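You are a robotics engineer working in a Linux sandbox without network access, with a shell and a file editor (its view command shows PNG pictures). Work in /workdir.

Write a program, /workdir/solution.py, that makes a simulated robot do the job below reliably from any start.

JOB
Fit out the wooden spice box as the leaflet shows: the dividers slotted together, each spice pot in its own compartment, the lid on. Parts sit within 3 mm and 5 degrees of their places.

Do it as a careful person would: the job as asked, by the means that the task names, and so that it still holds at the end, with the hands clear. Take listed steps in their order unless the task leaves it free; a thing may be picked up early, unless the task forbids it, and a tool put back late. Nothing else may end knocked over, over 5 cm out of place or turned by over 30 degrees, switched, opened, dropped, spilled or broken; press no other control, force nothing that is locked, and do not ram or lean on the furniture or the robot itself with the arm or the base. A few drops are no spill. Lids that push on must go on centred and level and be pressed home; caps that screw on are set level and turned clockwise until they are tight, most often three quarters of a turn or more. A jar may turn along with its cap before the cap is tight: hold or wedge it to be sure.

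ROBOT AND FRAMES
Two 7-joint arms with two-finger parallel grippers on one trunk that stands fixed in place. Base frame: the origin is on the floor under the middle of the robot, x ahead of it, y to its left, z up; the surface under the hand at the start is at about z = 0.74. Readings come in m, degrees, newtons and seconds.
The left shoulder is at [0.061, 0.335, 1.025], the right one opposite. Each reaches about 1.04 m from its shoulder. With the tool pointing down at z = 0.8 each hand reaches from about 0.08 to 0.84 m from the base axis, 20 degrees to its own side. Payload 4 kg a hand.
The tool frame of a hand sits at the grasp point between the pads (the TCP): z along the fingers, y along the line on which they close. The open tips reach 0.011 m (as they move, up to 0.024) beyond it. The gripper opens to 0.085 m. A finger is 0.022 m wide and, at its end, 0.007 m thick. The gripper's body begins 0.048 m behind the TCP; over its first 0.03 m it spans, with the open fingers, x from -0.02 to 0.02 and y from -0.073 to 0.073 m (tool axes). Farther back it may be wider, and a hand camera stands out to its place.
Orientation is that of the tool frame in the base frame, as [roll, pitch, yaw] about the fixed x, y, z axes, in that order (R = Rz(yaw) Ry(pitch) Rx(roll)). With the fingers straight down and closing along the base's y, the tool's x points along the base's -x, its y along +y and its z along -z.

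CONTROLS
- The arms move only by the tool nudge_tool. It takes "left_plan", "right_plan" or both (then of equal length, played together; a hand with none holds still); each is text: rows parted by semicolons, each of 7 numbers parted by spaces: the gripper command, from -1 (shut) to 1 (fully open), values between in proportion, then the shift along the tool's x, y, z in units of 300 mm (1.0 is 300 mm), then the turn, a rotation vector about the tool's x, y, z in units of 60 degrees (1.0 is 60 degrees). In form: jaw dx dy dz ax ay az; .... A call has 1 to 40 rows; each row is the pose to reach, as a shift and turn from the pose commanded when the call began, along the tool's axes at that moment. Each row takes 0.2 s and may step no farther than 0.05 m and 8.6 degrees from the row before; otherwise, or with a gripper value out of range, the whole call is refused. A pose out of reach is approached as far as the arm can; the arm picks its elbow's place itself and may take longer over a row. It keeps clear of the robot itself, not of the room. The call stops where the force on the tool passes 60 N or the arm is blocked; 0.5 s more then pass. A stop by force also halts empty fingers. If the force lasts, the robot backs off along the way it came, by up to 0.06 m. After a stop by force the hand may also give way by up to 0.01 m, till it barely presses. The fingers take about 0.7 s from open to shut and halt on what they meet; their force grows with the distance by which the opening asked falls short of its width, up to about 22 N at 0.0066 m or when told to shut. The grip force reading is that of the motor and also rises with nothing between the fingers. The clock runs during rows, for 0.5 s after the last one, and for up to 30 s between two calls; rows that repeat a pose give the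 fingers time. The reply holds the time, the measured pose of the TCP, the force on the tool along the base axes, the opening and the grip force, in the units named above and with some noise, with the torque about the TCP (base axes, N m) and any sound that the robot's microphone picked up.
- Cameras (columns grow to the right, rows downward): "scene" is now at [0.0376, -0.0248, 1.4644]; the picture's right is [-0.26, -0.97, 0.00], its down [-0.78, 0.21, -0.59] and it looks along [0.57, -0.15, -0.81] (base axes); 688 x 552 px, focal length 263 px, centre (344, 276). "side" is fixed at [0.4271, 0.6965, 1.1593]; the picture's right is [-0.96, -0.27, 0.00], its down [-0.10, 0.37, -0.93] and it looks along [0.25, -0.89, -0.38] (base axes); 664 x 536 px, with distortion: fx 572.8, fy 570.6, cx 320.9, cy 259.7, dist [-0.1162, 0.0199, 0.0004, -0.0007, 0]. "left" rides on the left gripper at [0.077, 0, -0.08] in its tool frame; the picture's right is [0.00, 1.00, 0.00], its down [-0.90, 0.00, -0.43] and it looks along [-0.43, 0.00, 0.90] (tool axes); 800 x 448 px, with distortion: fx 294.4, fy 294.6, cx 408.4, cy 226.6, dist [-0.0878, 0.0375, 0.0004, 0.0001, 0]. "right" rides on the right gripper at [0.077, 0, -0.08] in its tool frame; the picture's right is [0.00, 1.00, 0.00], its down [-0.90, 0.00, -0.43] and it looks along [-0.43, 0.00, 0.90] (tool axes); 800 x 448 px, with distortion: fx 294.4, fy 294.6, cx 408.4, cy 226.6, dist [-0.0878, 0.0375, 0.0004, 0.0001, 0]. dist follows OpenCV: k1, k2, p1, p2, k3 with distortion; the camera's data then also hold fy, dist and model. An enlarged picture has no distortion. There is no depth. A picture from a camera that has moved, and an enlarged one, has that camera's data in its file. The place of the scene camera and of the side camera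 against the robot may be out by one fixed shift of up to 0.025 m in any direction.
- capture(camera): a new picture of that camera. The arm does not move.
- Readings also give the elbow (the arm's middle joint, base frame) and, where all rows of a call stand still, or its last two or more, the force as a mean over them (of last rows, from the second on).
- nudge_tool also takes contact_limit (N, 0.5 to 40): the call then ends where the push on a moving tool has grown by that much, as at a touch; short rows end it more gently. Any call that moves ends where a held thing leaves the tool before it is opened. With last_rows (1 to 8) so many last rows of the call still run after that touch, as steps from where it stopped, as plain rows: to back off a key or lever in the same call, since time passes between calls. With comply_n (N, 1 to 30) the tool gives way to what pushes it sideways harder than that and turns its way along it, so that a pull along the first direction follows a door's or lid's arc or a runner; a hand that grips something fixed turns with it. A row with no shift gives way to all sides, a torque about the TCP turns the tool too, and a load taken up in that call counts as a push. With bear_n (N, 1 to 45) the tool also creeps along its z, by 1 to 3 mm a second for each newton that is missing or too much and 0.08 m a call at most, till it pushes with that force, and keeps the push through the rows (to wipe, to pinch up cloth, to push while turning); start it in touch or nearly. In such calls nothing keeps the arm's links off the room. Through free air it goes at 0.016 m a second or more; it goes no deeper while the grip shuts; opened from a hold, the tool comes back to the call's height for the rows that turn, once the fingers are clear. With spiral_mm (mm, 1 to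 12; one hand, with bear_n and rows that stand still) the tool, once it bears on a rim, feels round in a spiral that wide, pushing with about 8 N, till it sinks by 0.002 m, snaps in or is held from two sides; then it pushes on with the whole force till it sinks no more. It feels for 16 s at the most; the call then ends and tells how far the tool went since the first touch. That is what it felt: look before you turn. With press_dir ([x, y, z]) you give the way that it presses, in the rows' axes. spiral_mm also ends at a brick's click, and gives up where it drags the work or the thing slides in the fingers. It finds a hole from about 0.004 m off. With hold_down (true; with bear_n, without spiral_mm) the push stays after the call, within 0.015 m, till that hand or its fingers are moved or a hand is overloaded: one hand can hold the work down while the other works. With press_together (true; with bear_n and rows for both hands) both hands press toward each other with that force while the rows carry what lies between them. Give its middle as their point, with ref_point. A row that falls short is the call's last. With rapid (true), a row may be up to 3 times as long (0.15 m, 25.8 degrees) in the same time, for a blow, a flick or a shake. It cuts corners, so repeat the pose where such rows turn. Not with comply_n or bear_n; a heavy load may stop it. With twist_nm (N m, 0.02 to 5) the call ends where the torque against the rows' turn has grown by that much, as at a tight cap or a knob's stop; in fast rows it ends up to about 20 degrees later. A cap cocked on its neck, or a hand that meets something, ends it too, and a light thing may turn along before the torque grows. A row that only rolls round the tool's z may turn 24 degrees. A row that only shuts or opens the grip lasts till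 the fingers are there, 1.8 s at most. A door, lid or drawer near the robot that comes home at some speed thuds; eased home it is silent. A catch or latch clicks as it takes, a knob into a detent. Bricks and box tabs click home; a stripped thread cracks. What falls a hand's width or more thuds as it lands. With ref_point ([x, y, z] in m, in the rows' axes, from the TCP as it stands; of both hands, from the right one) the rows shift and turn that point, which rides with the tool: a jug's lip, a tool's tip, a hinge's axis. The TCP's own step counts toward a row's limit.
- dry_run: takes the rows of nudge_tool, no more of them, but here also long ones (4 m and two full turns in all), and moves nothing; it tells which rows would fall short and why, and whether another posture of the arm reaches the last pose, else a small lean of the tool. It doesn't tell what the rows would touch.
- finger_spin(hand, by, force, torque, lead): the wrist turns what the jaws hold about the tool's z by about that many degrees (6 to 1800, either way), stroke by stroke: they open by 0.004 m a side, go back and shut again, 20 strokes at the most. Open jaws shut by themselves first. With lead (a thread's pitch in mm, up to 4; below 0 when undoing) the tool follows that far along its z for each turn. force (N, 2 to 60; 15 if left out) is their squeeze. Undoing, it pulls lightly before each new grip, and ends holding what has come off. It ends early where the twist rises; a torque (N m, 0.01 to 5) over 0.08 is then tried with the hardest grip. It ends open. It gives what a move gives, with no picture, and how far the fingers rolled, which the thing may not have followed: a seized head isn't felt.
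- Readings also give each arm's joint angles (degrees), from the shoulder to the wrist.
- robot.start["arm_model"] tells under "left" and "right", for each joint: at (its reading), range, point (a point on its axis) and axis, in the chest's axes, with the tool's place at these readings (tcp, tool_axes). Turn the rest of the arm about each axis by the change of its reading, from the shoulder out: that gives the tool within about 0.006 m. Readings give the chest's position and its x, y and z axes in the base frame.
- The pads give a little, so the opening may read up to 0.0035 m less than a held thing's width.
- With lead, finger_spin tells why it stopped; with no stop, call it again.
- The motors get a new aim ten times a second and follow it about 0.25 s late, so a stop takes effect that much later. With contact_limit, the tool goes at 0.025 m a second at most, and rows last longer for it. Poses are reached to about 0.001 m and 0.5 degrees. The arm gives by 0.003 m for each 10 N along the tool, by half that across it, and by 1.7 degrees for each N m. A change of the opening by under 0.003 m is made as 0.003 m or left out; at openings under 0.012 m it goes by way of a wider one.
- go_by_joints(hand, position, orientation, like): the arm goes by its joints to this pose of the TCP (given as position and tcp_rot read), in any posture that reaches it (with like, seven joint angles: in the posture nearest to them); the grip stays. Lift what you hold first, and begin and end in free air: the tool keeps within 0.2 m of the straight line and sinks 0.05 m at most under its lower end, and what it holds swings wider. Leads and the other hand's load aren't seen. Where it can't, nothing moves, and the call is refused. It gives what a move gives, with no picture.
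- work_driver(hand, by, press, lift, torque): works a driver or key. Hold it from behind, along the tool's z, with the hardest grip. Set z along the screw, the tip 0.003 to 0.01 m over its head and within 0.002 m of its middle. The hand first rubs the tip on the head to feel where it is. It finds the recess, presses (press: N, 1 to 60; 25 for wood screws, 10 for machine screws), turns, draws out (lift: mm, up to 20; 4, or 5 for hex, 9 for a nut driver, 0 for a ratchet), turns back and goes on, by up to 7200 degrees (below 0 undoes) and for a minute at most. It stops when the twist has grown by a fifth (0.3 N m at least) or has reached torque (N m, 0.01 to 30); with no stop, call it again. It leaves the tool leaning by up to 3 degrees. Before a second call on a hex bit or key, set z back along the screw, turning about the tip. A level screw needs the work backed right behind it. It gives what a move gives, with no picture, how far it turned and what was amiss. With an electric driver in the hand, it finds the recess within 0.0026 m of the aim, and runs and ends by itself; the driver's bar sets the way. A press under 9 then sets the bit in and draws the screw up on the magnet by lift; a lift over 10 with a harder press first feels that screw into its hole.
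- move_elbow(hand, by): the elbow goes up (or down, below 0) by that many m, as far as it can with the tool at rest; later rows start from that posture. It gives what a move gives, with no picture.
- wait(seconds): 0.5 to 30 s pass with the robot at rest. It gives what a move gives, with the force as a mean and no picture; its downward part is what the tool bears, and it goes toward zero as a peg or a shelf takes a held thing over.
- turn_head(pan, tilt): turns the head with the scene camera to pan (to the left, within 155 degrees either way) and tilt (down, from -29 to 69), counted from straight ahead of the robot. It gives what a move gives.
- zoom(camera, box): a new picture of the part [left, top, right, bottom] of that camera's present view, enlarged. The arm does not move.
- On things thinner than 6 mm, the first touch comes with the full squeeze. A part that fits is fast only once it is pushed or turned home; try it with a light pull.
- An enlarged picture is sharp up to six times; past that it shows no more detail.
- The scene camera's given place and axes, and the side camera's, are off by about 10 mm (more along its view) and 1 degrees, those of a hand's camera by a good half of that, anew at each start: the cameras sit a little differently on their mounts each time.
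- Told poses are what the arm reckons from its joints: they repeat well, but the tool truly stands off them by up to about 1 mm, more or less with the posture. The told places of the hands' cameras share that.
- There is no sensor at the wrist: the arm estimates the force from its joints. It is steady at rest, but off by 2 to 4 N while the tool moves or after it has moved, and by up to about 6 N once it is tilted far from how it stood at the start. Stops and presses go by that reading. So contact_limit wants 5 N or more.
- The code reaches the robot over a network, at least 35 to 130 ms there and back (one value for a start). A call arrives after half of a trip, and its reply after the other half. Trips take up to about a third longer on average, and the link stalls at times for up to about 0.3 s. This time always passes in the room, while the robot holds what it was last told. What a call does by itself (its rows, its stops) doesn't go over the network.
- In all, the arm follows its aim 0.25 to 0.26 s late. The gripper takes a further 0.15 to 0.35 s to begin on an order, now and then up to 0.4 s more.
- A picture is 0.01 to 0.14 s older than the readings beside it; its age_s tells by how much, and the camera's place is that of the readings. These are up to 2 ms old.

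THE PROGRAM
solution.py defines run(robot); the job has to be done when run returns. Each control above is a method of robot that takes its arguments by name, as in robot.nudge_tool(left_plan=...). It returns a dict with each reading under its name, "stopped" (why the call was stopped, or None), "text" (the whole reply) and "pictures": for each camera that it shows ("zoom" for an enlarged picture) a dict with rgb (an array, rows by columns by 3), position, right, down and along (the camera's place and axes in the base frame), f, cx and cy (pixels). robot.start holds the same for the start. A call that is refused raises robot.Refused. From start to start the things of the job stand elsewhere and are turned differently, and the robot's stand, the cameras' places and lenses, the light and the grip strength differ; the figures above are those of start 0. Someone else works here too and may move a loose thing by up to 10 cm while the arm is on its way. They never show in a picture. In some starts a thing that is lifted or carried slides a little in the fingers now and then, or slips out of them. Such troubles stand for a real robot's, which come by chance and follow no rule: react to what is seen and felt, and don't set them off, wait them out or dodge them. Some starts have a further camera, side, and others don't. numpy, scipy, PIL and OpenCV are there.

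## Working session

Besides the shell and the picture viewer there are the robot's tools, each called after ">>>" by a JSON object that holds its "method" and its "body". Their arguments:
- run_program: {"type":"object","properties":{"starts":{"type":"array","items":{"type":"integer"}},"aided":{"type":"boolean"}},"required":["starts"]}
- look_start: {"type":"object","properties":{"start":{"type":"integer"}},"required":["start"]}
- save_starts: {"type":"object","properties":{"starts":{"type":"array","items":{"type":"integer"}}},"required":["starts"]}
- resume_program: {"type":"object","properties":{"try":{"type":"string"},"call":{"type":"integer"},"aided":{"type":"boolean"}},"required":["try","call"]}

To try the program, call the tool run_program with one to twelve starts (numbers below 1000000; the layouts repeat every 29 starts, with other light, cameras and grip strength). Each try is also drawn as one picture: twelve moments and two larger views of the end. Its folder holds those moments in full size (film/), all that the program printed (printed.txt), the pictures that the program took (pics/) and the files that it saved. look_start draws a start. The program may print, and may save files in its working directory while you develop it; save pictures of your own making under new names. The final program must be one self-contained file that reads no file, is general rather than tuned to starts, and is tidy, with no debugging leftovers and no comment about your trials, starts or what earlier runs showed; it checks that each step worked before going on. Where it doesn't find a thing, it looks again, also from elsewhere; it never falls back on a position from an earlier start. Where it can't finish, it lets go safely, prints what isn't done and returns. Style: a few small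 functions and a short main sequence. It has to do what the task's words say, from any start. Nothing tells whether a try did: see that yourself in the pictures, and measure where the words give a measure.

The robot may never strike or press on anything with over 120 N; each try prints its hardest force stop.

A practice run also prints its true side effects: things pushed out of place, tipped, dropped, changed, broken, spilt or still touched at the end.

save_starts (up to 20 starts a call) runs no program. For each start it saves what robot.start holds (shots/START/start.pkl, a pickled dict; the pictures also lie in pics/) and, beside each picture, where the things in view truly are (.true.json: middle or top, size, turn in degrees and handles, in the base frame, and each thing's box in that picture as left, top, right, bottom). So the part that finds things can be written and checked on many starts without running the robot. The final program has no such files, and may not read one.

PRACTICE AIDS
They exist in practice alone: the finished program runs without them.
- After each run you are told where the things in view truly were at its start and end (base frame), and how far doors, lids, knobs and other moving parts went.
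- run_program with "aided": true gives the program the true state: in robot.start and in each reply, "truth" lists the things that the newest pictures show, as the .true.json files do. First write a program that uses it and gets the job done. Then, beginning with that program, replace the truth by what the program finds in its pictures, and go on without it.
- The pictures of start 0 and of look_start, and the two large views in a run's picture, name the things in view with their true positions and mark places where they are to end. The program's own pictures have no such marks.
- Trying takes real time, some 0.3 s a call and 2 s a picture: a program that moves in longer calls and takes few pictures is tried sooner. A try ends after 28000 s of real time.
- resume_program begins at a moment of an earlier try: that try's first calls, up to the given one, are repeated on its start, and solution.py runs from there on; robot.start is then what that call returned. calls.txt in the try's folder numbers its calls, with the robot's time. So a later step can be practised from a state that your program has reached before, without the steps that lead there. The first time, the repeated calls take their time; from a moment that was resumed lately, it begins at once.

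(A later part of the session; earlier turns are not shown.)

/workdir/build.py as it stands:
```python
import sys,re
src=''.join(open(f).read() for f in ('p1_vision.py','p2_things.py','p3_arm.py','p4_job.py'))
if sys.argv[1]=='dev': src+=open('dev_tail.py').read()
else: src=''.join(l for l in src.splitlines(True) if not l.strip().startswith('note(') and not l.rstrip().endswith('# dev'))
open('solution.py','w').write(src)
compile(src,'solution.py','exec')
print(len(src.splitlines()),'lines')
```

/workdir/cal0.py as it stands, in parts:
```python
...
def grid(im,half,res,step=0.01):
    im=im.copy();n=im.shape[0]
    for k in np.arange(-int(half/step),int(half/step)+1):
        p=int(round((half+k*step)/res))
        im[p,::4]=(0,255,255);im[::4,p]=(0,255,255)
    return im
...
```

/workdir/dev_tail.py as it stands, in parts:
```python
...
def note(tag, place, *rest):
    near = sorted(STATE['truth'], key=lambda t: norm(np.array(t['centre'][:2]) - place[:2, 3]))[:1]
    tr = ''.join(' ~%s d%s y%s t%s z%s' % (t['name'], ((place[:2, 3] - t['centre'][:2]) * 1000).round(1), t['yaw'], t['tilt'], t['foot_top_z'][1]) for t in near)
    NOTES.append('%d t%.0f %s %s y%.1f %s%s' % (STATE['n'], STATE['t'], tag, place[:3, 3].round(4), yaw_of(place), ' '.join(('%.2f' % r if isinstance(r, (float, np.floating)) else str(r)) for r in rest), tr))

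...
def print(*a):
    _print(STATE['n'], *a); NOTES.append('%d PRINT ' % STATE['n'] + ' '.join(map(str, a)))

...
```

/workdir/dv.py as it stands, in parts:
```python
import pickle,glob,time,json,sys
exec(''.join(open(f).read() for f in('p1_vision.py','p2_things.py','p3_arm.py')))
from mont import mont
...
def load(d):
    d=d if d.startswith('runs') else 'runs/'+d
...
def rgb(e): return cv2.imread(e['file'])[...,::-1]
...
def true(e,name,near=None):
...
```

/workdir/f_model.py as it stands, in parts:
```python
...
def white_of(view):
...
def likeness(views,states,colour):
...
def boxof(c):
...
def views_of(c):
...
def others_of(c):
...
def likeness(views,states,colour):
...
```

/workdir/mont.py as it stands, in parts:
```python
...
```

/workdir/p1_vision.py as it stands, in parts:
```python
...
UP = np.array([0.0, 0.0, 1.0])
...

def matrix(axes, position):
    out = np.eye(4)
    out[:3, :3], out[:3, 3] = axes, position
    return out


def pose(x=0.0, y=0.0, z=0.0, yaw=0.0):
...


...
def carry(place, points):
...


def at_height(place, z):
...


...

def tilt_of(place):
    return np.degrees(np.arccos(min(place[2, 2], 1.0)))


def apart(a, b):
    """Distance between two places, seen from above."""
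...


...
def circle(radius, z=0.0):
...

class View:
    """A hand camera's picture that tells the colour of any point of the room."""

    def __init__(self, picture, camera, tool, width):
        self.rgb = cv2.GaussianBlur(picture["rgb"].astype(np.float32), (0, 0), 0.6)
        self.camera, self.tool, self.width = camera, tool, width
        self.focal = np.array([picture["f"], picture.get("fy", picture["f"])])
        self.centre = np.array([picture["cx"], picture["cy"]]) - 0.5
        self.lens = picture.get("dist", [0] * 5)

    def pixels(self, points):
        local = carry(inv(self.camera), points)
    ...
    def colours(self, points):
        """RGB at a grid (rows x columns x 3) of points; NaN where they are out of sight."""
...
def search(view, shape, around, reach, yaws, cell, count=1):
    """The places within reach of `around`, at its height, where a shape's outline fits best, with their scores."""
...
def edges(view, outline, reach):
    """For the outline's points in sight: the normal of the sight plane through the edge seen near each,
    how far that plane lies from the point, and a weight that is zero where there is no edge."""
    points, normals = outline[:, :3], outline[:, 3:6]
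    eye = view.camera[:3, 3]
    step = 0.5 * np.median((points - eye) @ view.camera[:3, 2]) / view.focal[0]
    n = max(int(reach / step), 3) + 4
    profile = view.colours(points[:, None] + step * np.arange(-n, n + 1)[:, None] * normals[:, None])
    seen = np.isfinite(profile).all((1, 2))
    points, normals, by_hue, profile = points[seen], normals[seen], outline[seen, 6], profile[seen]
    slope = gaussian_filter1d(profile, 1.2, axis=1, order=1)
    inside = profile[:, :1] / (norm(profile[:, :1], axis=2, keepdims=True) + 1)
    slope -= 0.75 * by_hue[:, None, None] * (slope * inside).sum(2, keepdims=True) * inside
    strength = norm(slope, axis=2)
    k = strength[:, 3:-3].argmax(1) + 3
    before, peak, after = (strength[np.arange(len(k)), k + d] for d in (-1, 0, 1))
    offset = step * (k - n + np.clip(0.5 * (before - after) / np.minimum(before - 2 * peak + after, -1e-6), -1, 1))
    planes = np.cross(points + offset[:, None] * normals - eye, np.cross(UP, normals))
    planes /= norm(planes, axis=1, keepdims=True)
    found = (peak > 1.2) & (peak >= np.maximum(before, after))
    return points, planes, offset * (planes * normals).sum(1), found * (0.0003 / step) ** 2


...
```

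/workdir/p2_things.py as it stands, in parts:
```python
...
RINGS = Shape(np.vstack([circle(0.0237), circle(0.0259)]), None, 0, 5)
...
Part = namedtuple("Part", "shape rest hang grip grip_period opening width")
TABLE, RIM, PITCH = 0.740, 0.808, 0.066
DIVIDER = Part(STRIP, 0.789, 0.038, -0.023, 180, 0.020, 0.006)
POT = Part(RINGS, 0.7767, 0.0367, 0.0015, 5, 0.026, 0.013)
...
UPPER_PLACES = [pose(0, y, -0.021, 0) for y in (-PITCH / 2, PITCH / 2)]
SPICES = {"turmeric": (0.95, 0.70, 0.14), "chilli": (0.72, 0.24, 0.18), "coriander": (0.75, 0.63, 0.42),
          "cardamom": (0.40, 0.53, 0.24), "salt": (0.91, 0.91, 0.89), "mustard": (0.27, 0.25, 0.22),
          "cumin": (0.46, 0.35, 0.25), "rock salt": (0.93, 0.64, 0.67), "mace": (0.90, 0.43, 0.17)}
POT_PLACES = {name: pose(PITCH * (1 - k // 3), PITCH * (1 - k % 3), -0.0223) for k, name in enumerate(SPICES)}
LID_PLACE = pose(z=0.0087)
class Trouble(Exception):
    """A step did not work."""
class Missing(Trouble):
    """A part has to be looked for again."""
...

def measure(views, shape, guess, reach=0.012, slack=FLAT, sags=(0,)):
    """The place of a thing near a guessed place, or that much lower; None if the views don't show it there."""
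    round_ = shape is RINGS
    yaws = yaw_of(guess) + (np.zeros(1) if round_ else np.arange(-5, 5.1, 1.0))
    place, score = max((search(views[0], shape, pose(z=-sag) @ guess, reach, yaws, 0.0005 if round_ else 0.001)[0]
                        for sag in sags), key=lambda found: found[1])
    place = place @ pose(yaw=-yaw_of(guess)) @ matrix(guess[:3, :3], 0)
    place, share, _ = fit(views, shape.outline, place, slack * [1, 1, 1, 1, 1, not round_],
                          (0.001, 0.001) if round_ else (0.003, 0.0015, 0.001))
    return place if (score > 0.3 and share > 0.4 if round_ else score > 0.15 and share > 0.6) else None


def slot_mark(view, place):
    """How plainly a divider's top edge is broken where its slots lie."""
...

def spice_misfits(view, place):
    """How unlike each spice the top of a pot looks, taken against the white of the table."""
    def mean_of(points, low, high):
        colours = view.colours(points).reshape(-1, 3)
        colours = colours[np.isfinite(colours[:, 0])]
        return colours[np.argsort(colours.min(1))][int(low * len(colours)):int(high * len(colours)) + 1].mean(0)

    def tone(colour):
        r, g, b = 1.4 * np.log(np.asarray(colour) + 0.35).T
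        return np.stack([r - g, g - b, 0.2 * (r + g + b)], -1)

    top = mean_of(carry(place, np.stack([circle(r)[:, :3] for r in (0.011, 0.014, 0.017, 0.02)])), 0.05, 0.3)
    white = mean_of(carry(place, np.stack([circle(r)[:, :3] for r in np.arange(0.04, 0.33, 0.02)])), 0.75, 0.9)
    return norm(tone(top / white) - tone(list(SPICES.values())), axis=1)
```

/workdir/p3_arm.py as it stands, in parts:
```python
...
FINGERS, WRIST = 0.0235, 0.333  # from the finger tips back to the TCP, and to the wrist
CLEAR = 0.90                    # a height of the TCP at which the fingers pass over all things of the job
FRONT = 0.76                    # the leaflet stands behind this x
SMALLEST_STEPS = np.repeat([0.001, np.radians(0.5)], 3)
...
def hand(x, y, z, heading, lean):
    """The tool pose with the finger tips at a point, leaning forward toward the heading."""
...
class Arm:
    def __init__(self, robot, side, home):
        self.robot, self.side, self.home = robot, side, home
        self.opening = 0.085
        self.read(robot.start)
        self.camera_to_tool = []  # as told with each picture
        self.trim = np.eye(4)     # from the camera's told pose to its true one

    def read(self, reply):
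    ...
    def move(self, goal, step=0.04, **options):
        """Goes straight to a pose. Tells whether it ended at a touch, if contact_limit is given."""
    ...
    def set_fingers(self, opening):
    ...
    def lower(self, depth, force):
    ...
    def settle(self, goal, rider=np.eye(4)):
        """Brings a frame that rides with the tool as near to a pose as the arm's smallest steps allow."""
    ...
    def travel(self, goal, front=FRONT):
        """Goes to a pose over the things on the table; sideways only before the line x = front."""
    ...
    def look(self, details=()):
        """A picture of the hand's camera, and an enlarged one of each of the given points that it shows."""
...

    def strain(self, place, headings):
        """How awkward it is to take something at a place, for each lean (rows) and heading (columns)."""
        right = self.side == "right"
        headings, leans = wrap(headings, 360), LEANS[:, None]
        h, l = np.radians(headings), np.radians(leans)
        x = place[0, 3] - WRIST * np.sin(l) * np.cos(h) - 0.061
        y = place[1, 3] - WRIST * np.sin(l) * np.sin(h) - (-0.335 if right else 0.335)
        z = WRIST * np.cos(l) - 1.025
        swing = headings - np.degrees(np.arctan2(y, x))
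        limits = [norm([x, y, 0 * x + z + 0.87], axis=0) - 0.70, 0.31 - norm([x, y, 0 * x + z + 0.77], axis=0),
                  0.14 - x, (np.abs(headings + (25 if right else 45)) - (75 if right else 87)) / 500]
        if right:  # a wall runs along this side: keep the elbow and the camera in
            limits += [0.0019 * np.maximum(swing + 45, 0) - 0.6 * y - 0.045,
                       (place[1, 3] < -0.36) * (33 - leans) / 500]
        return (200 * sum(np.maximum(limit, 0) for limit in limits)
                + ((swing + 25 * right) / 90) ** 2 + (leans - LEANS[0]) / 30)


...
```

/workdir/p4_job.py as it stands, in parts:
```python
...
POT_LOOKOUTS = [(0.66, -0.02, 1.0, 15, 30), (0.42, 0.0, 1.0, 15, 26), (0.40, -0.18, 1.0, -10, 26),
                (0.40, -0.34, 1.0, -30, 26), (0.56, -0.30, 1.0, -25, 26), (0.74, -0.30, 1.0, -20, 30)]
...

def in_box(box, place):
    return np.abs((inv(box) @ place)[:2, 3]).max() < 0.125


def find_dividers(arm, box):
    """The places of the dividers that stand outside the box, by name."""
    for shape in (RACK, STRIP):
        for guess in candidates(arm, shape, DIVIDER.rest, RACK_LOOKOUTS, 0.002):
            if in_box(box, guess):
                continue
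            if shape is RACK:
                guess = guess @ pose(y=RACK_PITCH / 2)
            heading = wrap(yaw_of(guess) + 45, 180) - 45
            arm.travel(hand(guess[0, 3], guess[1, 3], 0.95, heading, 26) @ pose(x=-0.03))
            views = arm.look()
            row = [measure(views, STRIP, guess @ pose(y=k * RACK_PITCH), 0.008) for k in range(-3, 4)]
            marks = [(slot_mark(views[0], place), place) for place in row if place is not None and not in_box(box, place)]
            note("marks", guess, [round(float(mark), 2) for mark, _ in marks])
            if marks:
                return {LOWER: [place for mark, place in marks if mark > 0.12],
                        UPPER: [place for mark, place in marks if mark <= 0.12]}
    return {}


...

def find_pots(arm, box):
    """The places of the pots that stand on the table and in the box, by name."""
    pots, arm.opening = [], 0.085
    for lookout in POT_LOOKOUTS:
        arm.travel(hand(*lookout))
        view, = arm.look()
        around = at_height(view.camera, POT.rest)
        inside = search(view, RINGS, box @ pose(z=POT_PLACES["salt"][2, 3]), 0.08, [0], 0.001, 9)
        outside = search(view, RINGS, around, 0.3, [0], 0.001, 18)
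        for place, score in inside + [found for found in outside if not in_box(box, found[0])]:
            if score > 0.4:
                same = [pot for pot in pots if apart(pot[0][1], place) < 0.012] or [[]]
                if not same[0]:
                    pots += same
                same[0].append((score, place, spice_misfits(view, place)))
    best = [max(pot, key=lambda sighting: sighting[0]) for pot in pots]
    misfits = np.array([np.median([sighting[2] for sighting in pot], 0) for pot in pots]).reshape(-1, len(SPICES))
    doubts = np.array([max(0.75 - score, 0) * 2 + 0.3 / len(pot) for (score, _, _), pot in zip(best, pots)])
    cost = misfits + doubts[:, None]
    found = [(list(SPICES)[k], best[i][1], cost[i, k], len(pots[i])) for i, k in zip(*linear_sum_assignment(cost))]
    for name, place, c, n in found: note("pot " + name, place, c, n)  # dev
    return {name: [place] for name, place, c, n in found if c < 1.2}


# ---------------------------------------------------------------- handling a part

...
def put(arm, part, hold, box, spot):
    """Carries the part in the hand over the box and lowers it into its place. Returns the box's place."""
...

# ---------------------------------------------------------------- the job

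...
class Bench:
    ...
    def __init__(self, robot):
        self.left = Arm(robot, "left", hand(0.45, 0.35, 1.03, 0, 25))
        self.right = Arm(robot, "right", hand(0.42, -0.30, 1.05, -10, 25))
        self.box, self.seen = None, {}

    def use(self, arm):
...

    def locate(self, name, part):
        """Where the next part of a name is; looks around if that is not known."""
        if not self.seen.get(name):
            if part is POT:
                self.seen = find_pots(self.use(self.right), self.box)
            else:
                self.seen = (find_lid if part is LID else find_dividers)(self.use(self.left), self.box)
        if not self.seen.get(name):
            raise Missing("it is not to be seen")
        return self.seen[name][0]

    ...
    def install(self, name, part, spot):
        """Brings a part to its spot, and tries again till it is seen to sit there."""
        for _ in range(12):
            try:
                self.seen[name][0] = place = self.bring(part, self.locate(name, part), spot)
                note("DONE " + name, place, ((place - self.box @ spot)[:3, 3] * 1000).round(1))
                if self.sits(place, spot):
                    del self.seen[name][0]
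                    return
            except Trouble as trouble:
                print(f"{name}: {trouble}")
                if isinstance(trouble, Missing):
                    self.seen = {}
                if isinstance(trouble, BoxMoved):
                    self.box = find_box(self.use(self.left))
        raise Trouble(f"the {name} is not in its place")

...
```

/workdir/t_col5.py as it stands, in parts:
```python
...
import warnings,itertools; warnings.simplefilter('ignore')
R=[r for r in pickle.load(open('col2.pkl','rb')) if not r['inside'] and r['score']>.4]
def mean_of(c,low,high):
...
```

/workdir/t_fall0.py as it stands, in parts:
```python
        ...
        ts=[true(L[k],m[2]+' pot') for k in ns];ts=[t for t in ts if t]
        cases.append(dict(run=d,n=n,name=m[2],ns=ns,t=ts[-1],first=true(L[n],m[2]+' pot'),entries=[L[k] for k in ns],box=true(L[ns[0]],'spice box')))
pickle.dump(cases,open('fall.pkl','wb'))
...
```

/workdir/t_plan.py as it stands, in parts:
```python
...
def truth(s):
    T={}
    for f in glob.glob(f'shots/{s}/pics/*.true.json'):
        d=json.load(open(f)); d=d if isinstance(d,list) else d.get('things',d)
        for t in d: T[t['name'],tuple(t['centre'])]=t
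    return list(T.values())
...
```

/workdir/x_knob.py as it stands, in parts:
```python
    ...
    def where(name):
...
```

```bash
cd /workdir && cat > p2b_fallen.py <<'E'


# ---------------------------------------------------------------- a pot that has fallen: rows of middle and axis

def wire(radius, heights, angles, low, high, lengthwise=0):
    """Points of a pot with its axis along z, seen from the side of x. Rows: point, direction of the edge there,
    and the range of the cosine between the axis and the line of sight in which it shows."""
    z, a = (grid.ravel() for grid in np.meshgrid(np.subtract(heights, POT.hang / 2), np.radians(angles)))
    direction = (0, 0, 1) if lengthwise else (-np.sin(a), np.cos(a), 0)
    return np.column_stack(np.broadcast_arrays(radius * np.cos(a), radius * np.sin(a), z, *direction, low, high))


NEAR, AROUND = np.linspace(-77, 77, 8), np.arange(0, 360, 45)
POT_EDGES = np.vstack([wire(0.026, [0.0085, 0.024], NEAR, -0.85, 0.85),
                       wire(0.026, [0.0365], NEAR, -0.85, 2), wire(0.026, [0.0365], NEAR + 180, 0.2, 2),
                       wire(0.026, [0.001], NEAR, -2, 0.85), wire(0.026, [0.001], NEAR + 180, -2, -0.2),
                       wire(0.0237, [0.0365], AROUND, 0.2, 2), wire(0.0065, [0.05], AROUND[::2], -0.4, 2),
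                       wire(0.026, [0.005, 0.012, 0.02, 0.03], [-84, 84], -0.85, 0.85, lengthwise=1),
                       wire(0.0065, [0.041, 0.044, 0.047], [-84, 84], -0.4, 0.85, lengthwise=1)])
POT_COLOURED = np.vstack([wire(0.026, [0.012, 0.02], [-50, 0, 50], -2, 0.85), wire(0.018, [0.0365], AROUND[::2], 0.4, 2)])


def unit(vectors):
    return vectors / norm(vectors, axis=-1, keepdims=True)


def edge_field(view, blur):
    """Per pixel, the doubled direction of the edges near it."""
    bright = np.log(view.rgb + 25)
    slope = cv2.Sobel(bright, -1, 1, 0) + 1j * cv2.Sobel(bright, -1, 0, 1)
    field = (slope ** 2).sum(2) / ((np.abs(slope) ** 2).sum(2) + 0.02)
    return cv2.GaussianBlur(np.dstack([field.real, field.imag]).astype(np.float32), (0, 0), blur)


def pot_likeness(view, field, pots, spice):
    """How much a view looks like a pot of a spice in each of some poses."""
    middles, axes = pots[:, None, :3], pots[:, 3:]
    sight = unit(view.camera[:3, 3] - pots[:, :3])
    across, facing = unit(np.cross(axes, sight)), (axes * sight).sum(1, keepdims=True)
    frames = np.stack([np.cross(across, axes), across, axes], 1)
    shown, dyed = (np.clip(0.5 + 5 * np.minimum(facing - rows[:, 6], rows[:, 7] - facing), 0, 1)
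                   for rows in (POT_EDGES, POT_COLOURED))
    runs = (view.pixels(middles + 0.001 * frames) - view.pixels(middles)) @ [1, 1j] @ POT_EDGES[:, 3:6].T
    seen = cv2.remap(field, view.pixels(middles + POT_EDGES[:, :3] @ frames).astype(np.float32), None, cv2.INTER_LINEAR)
    outline = -(shown * (seen @ [1, 1j] * runs.conj() / runs).real).sum(1) / np.sqrt(60 * shown.sum(1))
    misfit = norm(tone(view.colours(middles + POT_COLOURED[:, :3] @ frames) / view.white) - tone(spice), axis=2)
    return outline * np.sqrt(np.average(np.nan_to_num(1 / (1 + (misfit / PS) ** 2)), 1, dyed))
PS=0.35

def fit_fallen(views, spice, box, others, middle, reach):
    """Tries out poses of a pot around a point, apart from the other pots. Returns the best, and its likeness."""
    rng = np.random.default_rng(len(views))
    count = 8000 + int(NS * reach ** 2)
    pots = np.c_[middle + rng.uniform(-reach, reach, (count, 3)), unit(rng.normal(size=(count, 3)))]
    floor = np.where(in_box(box, pots[:, :3]), np.where(pots[:, 5] > 0.9, DIVIDER.rest, FLOOR), TABLE)
    pots[:, 2] = floor + 0.026 * norm(pots[:, 3:5], axis=1) + POT.hang / 2 * np.abs(pots[:, 5])
    for spread in np.geomspace(1, 0.08, 14):
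        pots = pots[~(norm(pots[:, None, :3] - others, axis=2) < 0.04).any(1)]
        sums, counts = np.zeros(len(pots)), np.ones(len(pots))
        for view in views:
            field = edge_field(view, max(BL * spread, 0.8))
            for batch in np.array_split(np.arange(len(pots)), len(pots) // 5000 + 1):
                batch = batch[np.isfinite(view.colours(pots[batch, None, :3] + circle(0.028)[::18, :3])).all((1, 2))]
                if len(batch):
                    sums[batch] += pot_likeness(view, field, pots[batch], spice)
                    counts[batch] += 1
        order = np.argsort(-sums / counts)
        cells = np.floor(pots[order] / (spread ** 0.5 * np.array([0.008, 0.008, 0.02, 0.5, 0.5, 0.5])))
        best = pots[order[np.sort(np.unique(cells, axis=0, return_index=True)[1])][:int(KEEP * spread)]]
        pots = np.vstack([best, np.repeat(best, 8, 0) + spread * rng.normal(size=(8 * len(best), 6)) * np.repeat([0.003, 0.15], 3)])
        pots[:, 3:] = unit(pots[:, 3:])
    return best[0], (sums / counts).max()
NS=1.5e6;BL=3;KEEP=400;FLOOR=0.749
E
cat > f2.py <<'E'
from dv import *
import warnings; warnings.simplefilter('ignore')
from f_model import white_of,drawpot,sheet,boxof,views_of,others_of
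from multiprocessing import Pool
def tone(colour):
    r, g, b = np.moveaxis(1.4 * np.log(np.asarray(colour) + 0.35),-1,0)
    return np.stack([r - g, g - b, 0.2 * (r + g + b)], -1)
def in_box(box,p): return np.abs(carry(inv(box),p)[...,:2]).max(-1)<.125
exec(open('p2b_fallen.py').read())
for a in sys.argv[2:]: exec(a)
cases=pickle.load(open('fall.pkl','rb'))
def near(i):
    c=cases[i];rng=np.random.default_rng(i)
    return fit_fallen(views_of(c),SPICES[c['name']],boxof(c),others_of(c),np.array(c['t']['centre'])+rng.uniform(-.01,.01,3),.025)
def wide(i):
    c=cases[i];L=load(c['run']);es=[e for e in L.values() if 'file' in e and 'find_pots' in e['tag']][-6:]
    if es[0]['n']<c['n']: return None
    c=dict(c,entries=es);t=[true(e,c['name']+' pot') for e in es];t=[x for x in t if x]
    if not t: return None
    return (*fit_fallen(views_of(c),SPICES[c['name']],boxof(c),others_of(c),np.array([.6,-.2,.77]),.38),t[0])
if __name__=='__main__':
  t0=time.time()
  with Pool(2) as P: R=P.map(globals()[sys.argv[1]],range(len(cases)),1)
  o=[];bad=0
  for i,(c,r) in enumerate(zip(cases,R)):
    if r is None: continue
    s,sc=r[:2];t=r[2] if len(r)>2 else c['t'];e=((s[:3]+.007*s[3:]-t['centre'])*1000);tl=np.degrees(np.arccos(s[5]))
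    b=norm(e)>(20 if len(r)>2 else 6) or (len(r)==2 and abs(tl-t['tilt'])>8);bad+=b
    o.append('%d%s %.2f'%(i,c['name'][:3],sc)+(' BAD t%d/%d %s'%(t['tilt'],tl,e.round().astype(int)) if b else ' %d,%+d'%(norm(e),tl-t['tilt'])))
  print('bad',bad,'of',len(o),'%.0fs'%(time.time()-t0),' | '.join(o))
E
python3 f2.py near; python3 f2.py wide
```

```text
bad 3 of 40 91s 0tur 0.37 2,+0 | 1chi 0.43 2,+1 | 2cor 0.35 1,-1 | 3car 0.44 1,+3 | 4sal 0.47 0,+2 | 5cum 0.35 2,-2 | 6tur 0.30 1,+0 | 7chi 0.36 1,+0 | 8cor 0.44 1,-1 | 9car 0.34 2,+0 | 10mus 0.39 1,-1 | 11cum 0.42 1,+0 | 12roc 0.32 1,-3 | 13tur 0.26 1,+0 | 14chi 0.45 1,+0 | 15sal 0.42 2,+1 | 16mus 0.37 1,-3 | 17roc 0.23 BAD t90/40 [11 -2  6] | 18sal 0.42 BAD t144/134 [ 0 -3  4] | 19mus 0.35 1,+0 | 20cum 0.46 0,+0 | 21roc 0.44 0,+0 | 22mac 0.33 1,+0 | 23chi 0.49 0,+1 | 24sal 0.42 1,+3 | 25mus 0.38 1,+0 | 26cum 0.37 1,+0 | 27roc 0.44 2,+4 | 28mac 0.32 0,-1 | 29tur 0.41 0,+0 | 30cor 0.44 0,+2 | 31car 0.34 1,-1 | 32sal 0.44 0,+1 | 33cum 0.29 1,+0 | 34tur 0.45 0,+0 | 35car 0.25 BAD t90/129 [ 0 -5 -6] | 36cum 0.46 1,+4 | 37mac 0.37 1,+0 | 38chi 0.43 1,+0 | 39mac 0.34 1,+0
bad 6 of 35 295s 0tur 0.23 2,+0 | 1chi 0.29 3,-4 | 2cor 0.23 BAD t65/25 [148  31   7] | 3car 0.26 3,+2 | 4sal 0.37 2,-3 | 5cum 0.25 11,+66 | 6tur 0.24 3,+1 | 7chi 0.28 2,-1 | 8cor 0.33 1,+3 | 9car 0.29 0,+0 | 10mus 0.42 0,+0 | 11cum 0.46 0,-1 | 12roc 0.21 BAD t90/31 [334  14   9] | 13tur 0.32 2,+1 | 14chi 0.37 1,+2 | 15sal 0.43 0,+2 | 16mus 0.38 1,+2 | 17roc 0.21 BAD t90/29 [293 -13  12] | 18sal 0.39 6,-7 | 19mus 0.23 BAD t90/130 [-192   54    6] | 20cum 0.46 2,+2 | 21roc 0.39 2,+2 | 22mac 0.27 3,-8 | 23chi 0.26 2,+6 | 24sal 0.45 1,+0 | 25mus 0.22 BAD t90/135 [ 52 142  14] | 26cum 0.25 BAD t90/26 [361 -33  31] | 27roc 0.44 0,+2 | 28mac 0.29 1,+1 | 34tur 0.34 1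,+2 | 35car 0.26 2,+0 | 36cum 0.43 1,+2 | 37mac 0.15 6,+26 | 38chi 0.47 1,-1 | 39mac 0.24 1,+0
```

```bash
cd /workdir && python3 - <<'E'
s=open('f2.py').read()
s=s.replace("if __name__","""def false(i):
    c=cases[i];t=np.array(c['t']['centre']);t[0]=min(t[0],.72)
    return fit_fallen(views_of(c),SPICES[c['name']],boxof(c),np.vstack([others_of(c),c['t']['centre']]),t,.08)
if sys.argv[1]=='false':
    with Pool(2) as P: print(' '.join('%s%.2f'%(c['name'][:3],r[1]) for c,r in zip(cases,P.map(false,range(len(cases)),1))))
elif __name__""").replace("np.array([.6,-.2,.77]),.38)","np.array([.45,-.18,.77]),.34)")
open('f2.py','w').write(s)
E
python3 f2.py false; python3 f2.py wide NS=2.5e6
```

```text
tur0.12 chi0.16 cor0.25 car0.16 sal0.25 cum0.25 tur0.11 chi0.09 cor0.24 car0.16 mus0.15 cum0.11 roc0.20 tur0.11 chi0.16 sal0.22 mus0.26 roc0.22 sal0.18 mus0.26 cum0.27 roc0.21 mac0.15 chi0.16 sal0.22 mus0.25 cum0.27 roc0.20 mac0.14 tur0.11 cor0.24 car0.06 sal0.23 cum0.23 tur0.13 car0.17 cum0.24 mac0.15 chi0.10 mac0.12
bad 1 of 35 331s 0tur 0.23 2,+1 | 1chi 0.30 3,-4 | 2cor 0.24 1,+0 | 3car 0.26 3,+2 | 4sal 0.37 2,-2 | 5cum 0.25 11,+67 | 6tur 0.24 2,+2 | 7chi 0.28 2,-2 | 8cor 0.33 1,+1 | 9car 0.29 1,+0 | 10mus 0.42 1,+0 | 11cum 0.46 0,-1 | 12roc 0.21 9,-68 | 13tur 0.32 2,+4 | 14chi 0.37 1,+2 | 15sal 0.43 1,+2 | 16mus 0.38 0,+1 | 17roc 0.21 16,-40 | 18sal 0.39 6,-8 | 19mus 0.24 12,+12 | 20cum 0.46 1,+2 | 21roc 0.39 1,+3 | 22mac 0.28 1,-3 | 23chi 0.26 1,+5 | 24sal 0.45 1,+0 | 25mus 0.38 1,+0 | 26cum 0.26 BAD t90/9 [ -17 -430   27] | 27roc 0.44 0,+2 | 28mac 0.29 1,+0 | 34tur 0.34 1,+2 | 35car 0.26 2,+0 | 36cum 0.43 0,+0 | 37mac 0.15 3,-28 | 38chi 0.47 1,+0 | 39mac 0.24 2,+0
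```

```bash
cd /workdir && cat > t_q.py <<'E'
from dv import *
from f_model import white_of
import warnings,itertools; warnings.simplefilter('ignore')
o=[]
for s in range(29):
    T={}
    for f in glob.glob(f'shots/{s}/pics/*.true.json'):
        d=json.load(open(f));d=d if isinstance(d,list) else d.get('things',d)
        T.update({t['name']:t['centre'] for t in d})
    P=np.array([c[:2] for n,c in T.items() if n.endswith(' pot') and 'turm' not in n]);b=T['spice box']
    G=np.mgrid[.62:.761:.01,-.42:-.189:.01].reshape(2,-1).T+[0,b[1]]
    o.append('%d:%.0f'%(s,1000*norm(G[:,None]-P,axis=2).min(1).max()))
print(' '.join(o))
R=[r for r in pickle.load(open('col2.pkl','rb')) if r['score']>.4 and r['run']>'runs/012']
def mean_of(c,low,high):
    c=c.reshape(-1,3);c=c[np.isfinite(c[:,0])]
    return c[np.argsort(c.min(1))][int(low*len(c)):int(high*len(c))+1].mean(0).astype(float)
Wd={}
for run in set(r['run'] for r in R):
    L=load(run)
    for n in set(r['n'] for r in R if r['run']==run): Wd[run,n]=white_of(view(L[n]))
names=list(SPICES);Y=np.array([names.index(r['name']) for r in R]);run=np.array([r['run'] for r in R]);ins=np.array([r['inside'] for r in R])
def tone(colour):
    r, g, b = np.moveaxis(1.4 * np.log(np.asarray(colour) + 0.35),-1,0)
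    return np.stack([r - g, g - b, 0.2 * (r + g + b)], -1)
for W in([mean_of(r['white'],.75,.9) for r in R],[Wd[r['run'],r['n']] for r in R]):
    X=np.array([mean_of(r['top'],.05,.3) for r in R])/W
    ref=np.array([np.median(X[(Y==k)&~ins],0) for k in range(9)]).round(2)
    D=norm(tone(X)[:,None]-tone(ref),axis=2);own=D[np.arange(len(Y)),Y];worst=[]
    for u in set(run):
        m=(run==u)&~ins
        for a,b in itertools.combinations(range(9),2):
            A,B=D[m&(Y==a)],D[m&(Y==b)]
            if len(A) and len(B): worst.append(round(float(((A[:,b]-A[:,a])[:,None]+(B[:,a]-B[:,b])[None]).min()),2))
    print((D.argmin(1)!=Y)[~ins].sum(),(D.argmin(1)!=Y)[ins].sum(),np.percentile(own,[99,100]).round(2),sorted(worst)[:5],ref.tolist())
E
python3 t_q.py
```

```text
0:96 1:115 2:111 3:120 4:121 5:147 6:187 7:129 8:97 9:131 10:103 11:184 12:97 13:138 14:132 15:151 16:161 17:121 18:125 19:113 20:130 21:93 22:127 23:148 24:98 25:88 26:91 27:113 28:135
4 77 [0.31 0.55] [0.17, 0.19, 0.21, 0.22, 0.24] [[0.97, 0.72, 0.13], [0.72, 0.24, 0.18], [0.77, 0.65, 0.43], [0.4, 0.52, 0.24], [0.91, 0.91, 0.89], [0.27, 0.25, 0.22], [0.46, 0.35, 0.24], [0.93, 0.64, 0.67], [0.9, 0.43, 0.16]]
11 77 [0.3  0.54] [0.17, 0.17, 0.18, 0.19, 0.2] [[0.93, 0.68, 0.12], [0.68, 0.23, 0.17], [0.78, 0.65, 0.43], [0.38, 0.49, 0.22], [0.89, 0.89, 0.88], [0.27, 0.25, 0.22], [0.46, 0.35, 0.25], [0.92, 0.64, 0.66], [0.89, 0.43, 0.16]]
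```

```bash
cd /workdir && python3 - <<'E'
def sub(f,a,b):
    s=open(f).read(); assert s.count(a)==1,(f,a,s.count(a)); open(f,'w').write(s.replace(a,b))
# vision
sub('p1_vision.py','''        self.lens = picture.get("dist", [0] * 5)
''','''        self.lens = picture.get("dist", [0] * 5)
        self.white = mean_colour(self.rgb[::8, ::8], 0.75, 0.9)  # that of the table
''')
sub('p1_vision.py','''class View:
''','''def mean_colour(colours, low, high):
    """The mean of the colours that rank between two shares, from dark to white."""
    colours = colours[np.isfinite(colours[..., 0])]
    return colours[np.argsort(colours.min(1))][int(low * len(colours)):int(high * len(colours)) + 1].mean(0)


class View:
''')
sub('p1_vision.py','''def matrix(axes''','''def unit(vectors):
    return vectors / norm(vectors, axis=-1, keepdims=True)


def matrix(axes''')
sub('p1_vision.py','''    planes = np.cross(points + offset[:, None] * normals - eye, np.cross(UP, normals))
    planes /= norm(planes, axis=1, keepdims=True)
''','''    planes = unit(np.cross(points + offset[:, None] * normals - eye, np.cross(UP, normals)))
''')
sub('p1_vision.py','''def tilt_of(place):
    return np.degrees(np.arccos(min(place[2, 2], 1.0)))
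''','''def angle_between(a, b):
    return np.degrees(np.arctan2(norm(np.cross(a, b)), a @ b))
''')
s=open('p2_things.py').read()
a=s.index('def spice_misfits')
s=s[:a]+'''def colour_misfit(view, colours, spices):
    """How unlike some spices the colours in a view are; hue counts for more than brightness."""
    r, g, b = np.moveaxis(1.4 * np.log((colours / view.white + 0.35) / np.add(spices, 0.35)), -1, 0)
    return norm([r - g, g - b, 0.2 * (r + g + b)], axis=0)


def spice_misfits(view, place):
    """How unlike each spice the top of a pot looks, where it doesn't shine."""
    top = view.colours(carry(place, np.stack([circle(r)[:, :3] for r in (0.011, 0.014, 0.017, 0.02)])))
    return colour_misfit(view, mean_colour(top, 0.05, 0.3), list(SPICES.values()))
'''
a=s.index('SPICES = {');b=s.index('POT_PLACES =')
s=s[:a]+'''SPICES = {"turmeric": (0.93, 0.68, 0.14), "chilli": (0.68, 0.23, 0.17), "coriander": (0.75, 0.63, 0.42),
          "cardamom": (0.38, 0.49, 0.22), "salt": (0.89, 0.89, 0.88), "mustard": (0.27, 0.25, 0.22),
          "cumin": (0.46, 0.35, 0.25), "rock salt": (0.92, 0.64, 0.66), "mace": (0.89, 0.43, 0.16)}
'''+s[b:]
s=s.replace("TABLE, RIM, PITCH = 0.740, 0.808, 0.066","TABLE, FLOOR, RIM, PITCH = 0.740, 0.749, 0.808, 0.066")
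s=s.replace('''def measure(views, shape''','''def in_box(box, points):
    return np.abs(carry(inv(box), points)[..., :2]).max(-1) < 0.125


def measure(views, shape''')
open('p2_things.py','w').write(s)

s=open('p4_job.py').read()
s=s.replace('''def in_box(box, place):
    return np.abs((inv(box) @ place)[:2, 3]).max() < 0.125


''','')
s=s.replace('in_box(box, guess)','in_box(box, guess[:3, 3])').replace('''            marks = [(slot_mark(views[0], place), place) for place in row if place is not None and not in_box(box, place)]
''','''            marks = [(slot_mark(views[0], place), place) for place in row
                     if place is not None and not in_box(box, place[:3, 3])]
''')
a=s.index('def find_pots');b=s.index('# ---------------------------------------------------------------- handling')
s=s[:a]+'''def survey(arm, shift=0.0):
    """Pictures of the table where the pots stand, and of the box."""
    views, arm.opening = [], 0.085
    for lookout in POT_LOOKOUTS:
        arm.travel(pose(-shift, shift) @ hand(*lookout))
        views += arm.look()
    return views


def standing_pots(views, box):
    """For each upright pot on the table or in the box: its place, and how unlikely each spice is for it."""
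    pots = []
    for view in views:
        inside = search(view, RINGS, box @ POT_PLACES["salt"], 0.08, [0], 0.001, 9)
        outside = search(view, RINGS, at_height(view.camera, POT.rest), 0.3, [0], 0.001, 18)
        for place, score in inside + [found for found in outside if not in_box(box, found[0][:3, 3])]:
            if score > 0.4:
                pot = next((pot for pot in pots if apart(pot[0][1], place) < 0.012), [])
                if not pot:
                    pots.append(pot)
                pot.append((score, place, spice_misfits(view, place)))
    for pot in pots:
        scores, places, misfits = zip(*pot)
        yield places[np.argmax(scores)], np.median(misfits, 0) + max(0.75 - max(scores), 0) * 2 + 0.3 / len(pot)


def find_pots(views, box, installed):
    """The places of the upright pots, by name. In doubt, an installed pot is taken to be where it was put."""
    pots = list(standing_pots(views, box))
    cost = np.reshape([misfits - [0.3 * (name in installed and apart(place, box @ spot) < 0.01)
                                  for name, spot in POT_PLACES.items()] for place, misfits in pots], (-1, len(SPICES)))
    for i, k in zip(*linear_sum_assignment(cost)): note("pot " + list(SPICES)[k], pots[i][0], cost[i, k])  # dev
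    return {list(SPICES)[k]: [pots[i][0]] for i, k in zip(*linear_sum_assignment(cost)) if cost[i, k] < 1.1}


def find_fallen(arm, views, box, name, others):
    """Looks for a pot in any pose, first in the given views, then from near by. Returns its middle and axis."""
    for _ in range(3):
        guess, _ = fit_fallen(views, SPICES[name], box, others, box[:3, 3] - [0.15, 0.15, 0], 0.34)
        close = []
        for x, y in ((-0.03, 0.05), (-0.03, -0.05), (-0.09, 0), (0.02, 0)):
            arm.travel(hand(np.clip(guess[0] + x, 0.3, FRONT), max(guess[1] + y, -0.36), 0.92, -10, 28))
            close += arm.look()
        pot, likeness = fit_fallen(close, SPICES[name], box, others, guess[:3], 0.025)
        note("fallen " + name, pose(*pot[:3] + 0.007 * pot[3:]), likeness, angle_between(pot[3:], UP), guess.round(3), _)
        if likeness > 0.24:
            return pot[:3], pot[3:]
        others = np.vstack([others, guess[:2]])
    raise Missing("it is not to be seen, upright or not")


'''+s[b:]
a=s.index('# ---------------------------------------------------------------- the job')
s=s[:a]+'''def grip_fallen(arm, middle, axis):
    """Takes a pot that is not upright by its knob or else its body, from above, with the camera on the knob's side.
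    Returns the pot's middle in the tool's frame, the lean that sets it upright, and the opening that frees it."""
    steep = arm.steepest(middle)
    lean, across = angle_between(-steep[:3, 2], axis), unit(np.cross(steep[:3, 2], axis))
    pot = matrix(np.column_stack([np.cross(axis, -across) * -1, -across, axis]), middle)
    knob = hand(0.007, 0, POT.hang / 2 + POT.grip + 0.011 * np.sin(np.radians(lean)), 0, lean), 0.034, (0.009, 0.015)
    body = hand(0, 0, 0, 0, lean) @ pose(z=0.008), 0.075, (0.04, 0.056)
    for grasp, opening, widths in [knob, body][int(lean > 110):]:
        arm.opening = opening
        arm.travel(steep)
        arm.travel(at_height(pot @ grasp, CLEAR))
        arm.settle(pose(z=0.045) @ pot @ grasp)
        arm.lower(0.045, 8)
        arm.set_fingers(0)
        note("grip fallen", arm.tool, lean, arm.width, (arm.tool - pot @ grasp)[:3, 3].round(4))
        hold, held = carry(inv(arm.tool), middle), widths[0] < arm.width < widths[1]
        if not held:
            arm.set_fingers(opening)
        arm.move(at_height(arm.tool, CLEAR), step=0.02)
        arm.move(steep)
        if held:
            return hold, lean, opening
    raise Trouble("the fingers can't get at it")


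def stand_up(arm, middle, axis, box, others):
    """Sets a fallen pot down on a free spot of the table, turned toward upright as far as the hand can lean."""
    spots = np.mgrid[0.62:FRONT:0.01, -0.4:-0.19:0.01].reshape(2, -1).T + [0, box[1, 3]]
    x, y = spots[norm(spots[:, None] - others, axis=2).min(1, initial=0.1).argmax()]
    hold, lean, opening = grip_fallen(arm, middle, axis)
    try:
        tool = hand(0, 0, 0, 0, min(lean, 55))
        tool[:3, 3] += np.array([x, y, TABLE + 0.06]) - carry(tool, hold)
        arm.travel(at_height(tool, CLEAR))
        arm.move(tool, step=0.02)
        arm.lower(0.045, 8)
        note("set down", arm.tool)
    finally:
        arm.set_fingers(opening)
        arm.move(at_height(arm.tool, CLEAR), step=0.02)


'''+s[a:]
s=s.replace("        self.box, self.seen = None, {}\n","        self.box, self.seen, self.installed = None, {}, set()\n")
s=s.replace('''    def locate(self, name, part):
        """Where the next part of a name is; looks around if that is not known."""
        if not self.seen.get(name):
            if part is POT:
                self.seen = find_pots(self.use(self.right), self.box)
''','''    def look_for_pots(self, shift=0.0):
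        views = survey(self.use(self.right), shift)
        self.seen = find_pots(views, self.box, self.installed)
        return views

    def rescue(self, name, shift):
        """Looks for a pot that may have fallen over or lie on top of something, and stands it on the table."""
        views = self.look_for_pots(shift)
        others = np.reshape([places[0][:2, 3] for other, places in self.seen.items() if other != name], (-1, 2))
        middle, axis = find_fallen(self.right, views, self.box, name, others)
        if angle_between(axis, UP) < 10 and middle[2] < FLOOR + POT.hang:
            self.seen[name] = [pose(*middle[:2], POT.hang + (FLOOR if in_box(self.box, middle) else TABLE))]
        else:
            del self.seen  # dev
            self.seen = {}
            stand_up(self.use(self.right), middle, axis, self.box, others)

    def locate(self, name, part):
        """Where the next part of a name is; looks around if that is not known."""
        if not self.seen.get(name):
            if part is POT:
                self.look_for_pots()
'''.replace("            del self.seen  # dev\n",""))
s=s.replace('''        for _ in range(12):
            try:
                self.seen[name][0]''','''        misses = 0
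        for attempt in range(14):
            try:
                if part is POT and misses >= 2:
                    misses = 1
                    self.rescue(name, 0.02 * (attempt % 3))
                self.seen[name][0]''')
s=s.replace('''                    del self.seen[name][0]
''','''                    del self.seen[name][0]
                    self.installed.add(name)
''').replace('''                if isinstance(trouble, Missing):
                    self.seen = {}
''','''                if isinstance(trouble, Missing):
                    self.seen, misses = {}, misses + 1
''').replace('''        self.seen = find_pots(self.use(self.right), self.box)
        return [(name''','''        self.look_for_pots()
        return [(name''')
s=s.replace("np.column_stack([np.cross(axis, -across) * -1, -across, axis])","np.column_stack([np.cross(across, axis), across, axis])")
open('p4_job.py','w').write(s)

sub('p3_arm.py','''    def strain(self''','''    def steepest(self, point):
        """The pose over a point with the fingers as nearly straight down as the arm's reach allows."""
        out = point[:2] - self.shoulder[:2]
        lean = np.degrees(np.arcsin(np.clip((norm(out) - np.clip(norm(out), 0.35, 0.69)) / WRIST, -0.5, 0.5)))
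        return at_height(hand(*point, np.degrees(np.arctan2(out[1], out[0])), lean), CLEAR)

    def strain(self''')
sub('p3_arm.py','''        x = place[0, 3] - WRIST * np.sin(l) * np.cos(h) - 0.061
        y = place[1, 3] - WRIST * np.sin(l) * np.sin(h) - (-0.335 if right else 0.335)
        z = WRIST * np.cos(l) - 1.025
''','''        x = place[0, 3] - WRIST * np.sin(l) * np.cos(h) - self.shoulder[0]
        y = place[1, 3] - WRIST * np.sin(l) * np.sin(h) - self.shoulder[1]
        z = WRIST * np.cos(l) - self.shoulder[2]
''')
sub('p3_arm.py','''        self.opening = 0.085
        self.read''','''        self.shoulder = np.array([0.061, 0.335 if side == "left" else -0.335, 1.025])
        self.opening = 0.085
        self.read''')
sub('build.py',"'p2_things.py',","'p2_things.py','p2b_fallen.py',")
sub('dv.py',"'p2_things.py',","'p2_things.py','p2b_fallen.py',")

s=open('p2b_fallen.py').read()
a=s.index('def unit');b=s.index('def edge_field')
s=s[:a]+s[b:]
a=s.index('    misfit = norm(tone')
s=s[:a]+'''    misfit = colour_misfit(view, view.colours(middles + POT_COLOURED[:, :3] @ frames), spice)
    return outline * np.sqrt(np.average(np.nan_to_num(1 / (1 + (misfit / 0.35) ** 2)), 1, dyed))


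def mean_likeness(views, pots, spice, blur):
    sums, counts = np.zeros(len(pots)), np.ones(len(pots))
    for view in views:
        field = edge_field(view, blur)
        for batch in np.array_split(np.arange(len(pots)), len(pots) // 5000 + 1):
            batch = batch[np.isfinite(view.colours(pots[batch, None, :3] + circle(0.028)[::18, :3])).all((1, 2))]
            if len(batch):
                sums[batch] += pot_likeness(view, field, pots[batch], spice)
                counts[batch] += 1
    return sums / counts


def fit_fallen(views, spice, box, others, middle, reach):
    """Tries poses of a pot at rest around a point, apart from the other pots, and refines the best of them.
    Returns the very best, and its likeness."""
    rng, count = np.random.default_rng(0), 8000 + int(2.5e6 * reach ** 2)
    pots = np.c_[middle + rng.uniform(-reach, reach, (count, 3)), unit(rng.normal(size=(count, 3)))]
    ground = np.where(in_box(box, pots[:, :3]), np.where(pots[:, 5] > 0.9, DIVIDER.rest, FLOOR), TABLE)
    pots[:, 2] = ground + 0.026 * norm(pots[:, 3:5], axis=1) + POT.hang / 2 * np.abs(pots[:, 5])
    for spread in np.geomspace(1, 0.08, 14):
        taken = (pots[:, 0] > LEAFLET) | (norm(pots[:, None, :2] - others, axis=2) < 0.033).any(1)
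        likeness = mean_likeness(views, pots, spice, max(3 * spread, 0.8)) - taken
        pots = pots[np.argsort(-likeness)]
        cells = np.floor(pots / (spread ** 0.5 * np.array([0.008, 0.008, 0.02, 0.5, 0.5, 0.5])))
        best = pots[np.sort(np.unique(cells, axis=0, return_index=True)[1])][:int(400 * spread)]
        steps = spread * rng.normal(size=(8 * len(best), 6)) * np.repeat([0.003, 0.15], 3)
        pots = np.vstack([best, np.repeat(best, 8, 0) + steps])
        pots[:, 3:] = unit(pots[:, 3:])
    return best[0], likeness.max()
'''
s=s.replace('''POT_COLOURED = np.vstack([wire(0.026, [0.012, 0.02], [-50, 0, 50], -2, 0.85), wire(''','''POT_COLOURED = np.vstack([wire(0.026, [0.012, 0.02], [-50, 0, 50], -2, 0.85),
                          wire(''')
open('p2b_fallen.py','w').write(s)
sub('p2_things.py','''DIVIDER = Part(''','''LEAFLET = 0.80  # it stands behind this x
DIVIDER = Part(''')
sub('p3_arm.py','FRONT = 0.76                    # the leaflet stands behind this x','FRONT = LEAFLET - 0.04          # the x up to which the hand may pass sideways')
E
grep -n "tilt_of" p*.py | grep -v _old
python3 - <<'E'
exec(''.join(open('/workdir/'+f).read() for f in('p1_vision.py','p2_things.py','p2b_fallen.py','p3_arm.py')))
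np.set_printoptions(suppress=True,precision=3)
axis=unit(np.array([0,1,.5]));d=-UP
lean,across=angle_between(-d,axis),unit(np.cross(d,axis))
for sgn in(1,-1):
    pot=matrix(np.column_stack([np.cross(sgn*across,axis),sgn*across,axis]),[0,0,0]);print(sgn,(pot@hand(0.007,0,.03,0,lean))[:3])
E
```

```text
1 [[ 0.    -1.    -0.     0.   ]
 [ 0.6    0.    -0.8    0.043]
 [ 0.8   -0.     0.6    0.006]]
-1 [[ 0.     1.     0.    -0.   ]
 [ 1.     0.    -0.     0.03 ]
 [-0.     0.    -1.     0.031]]
```

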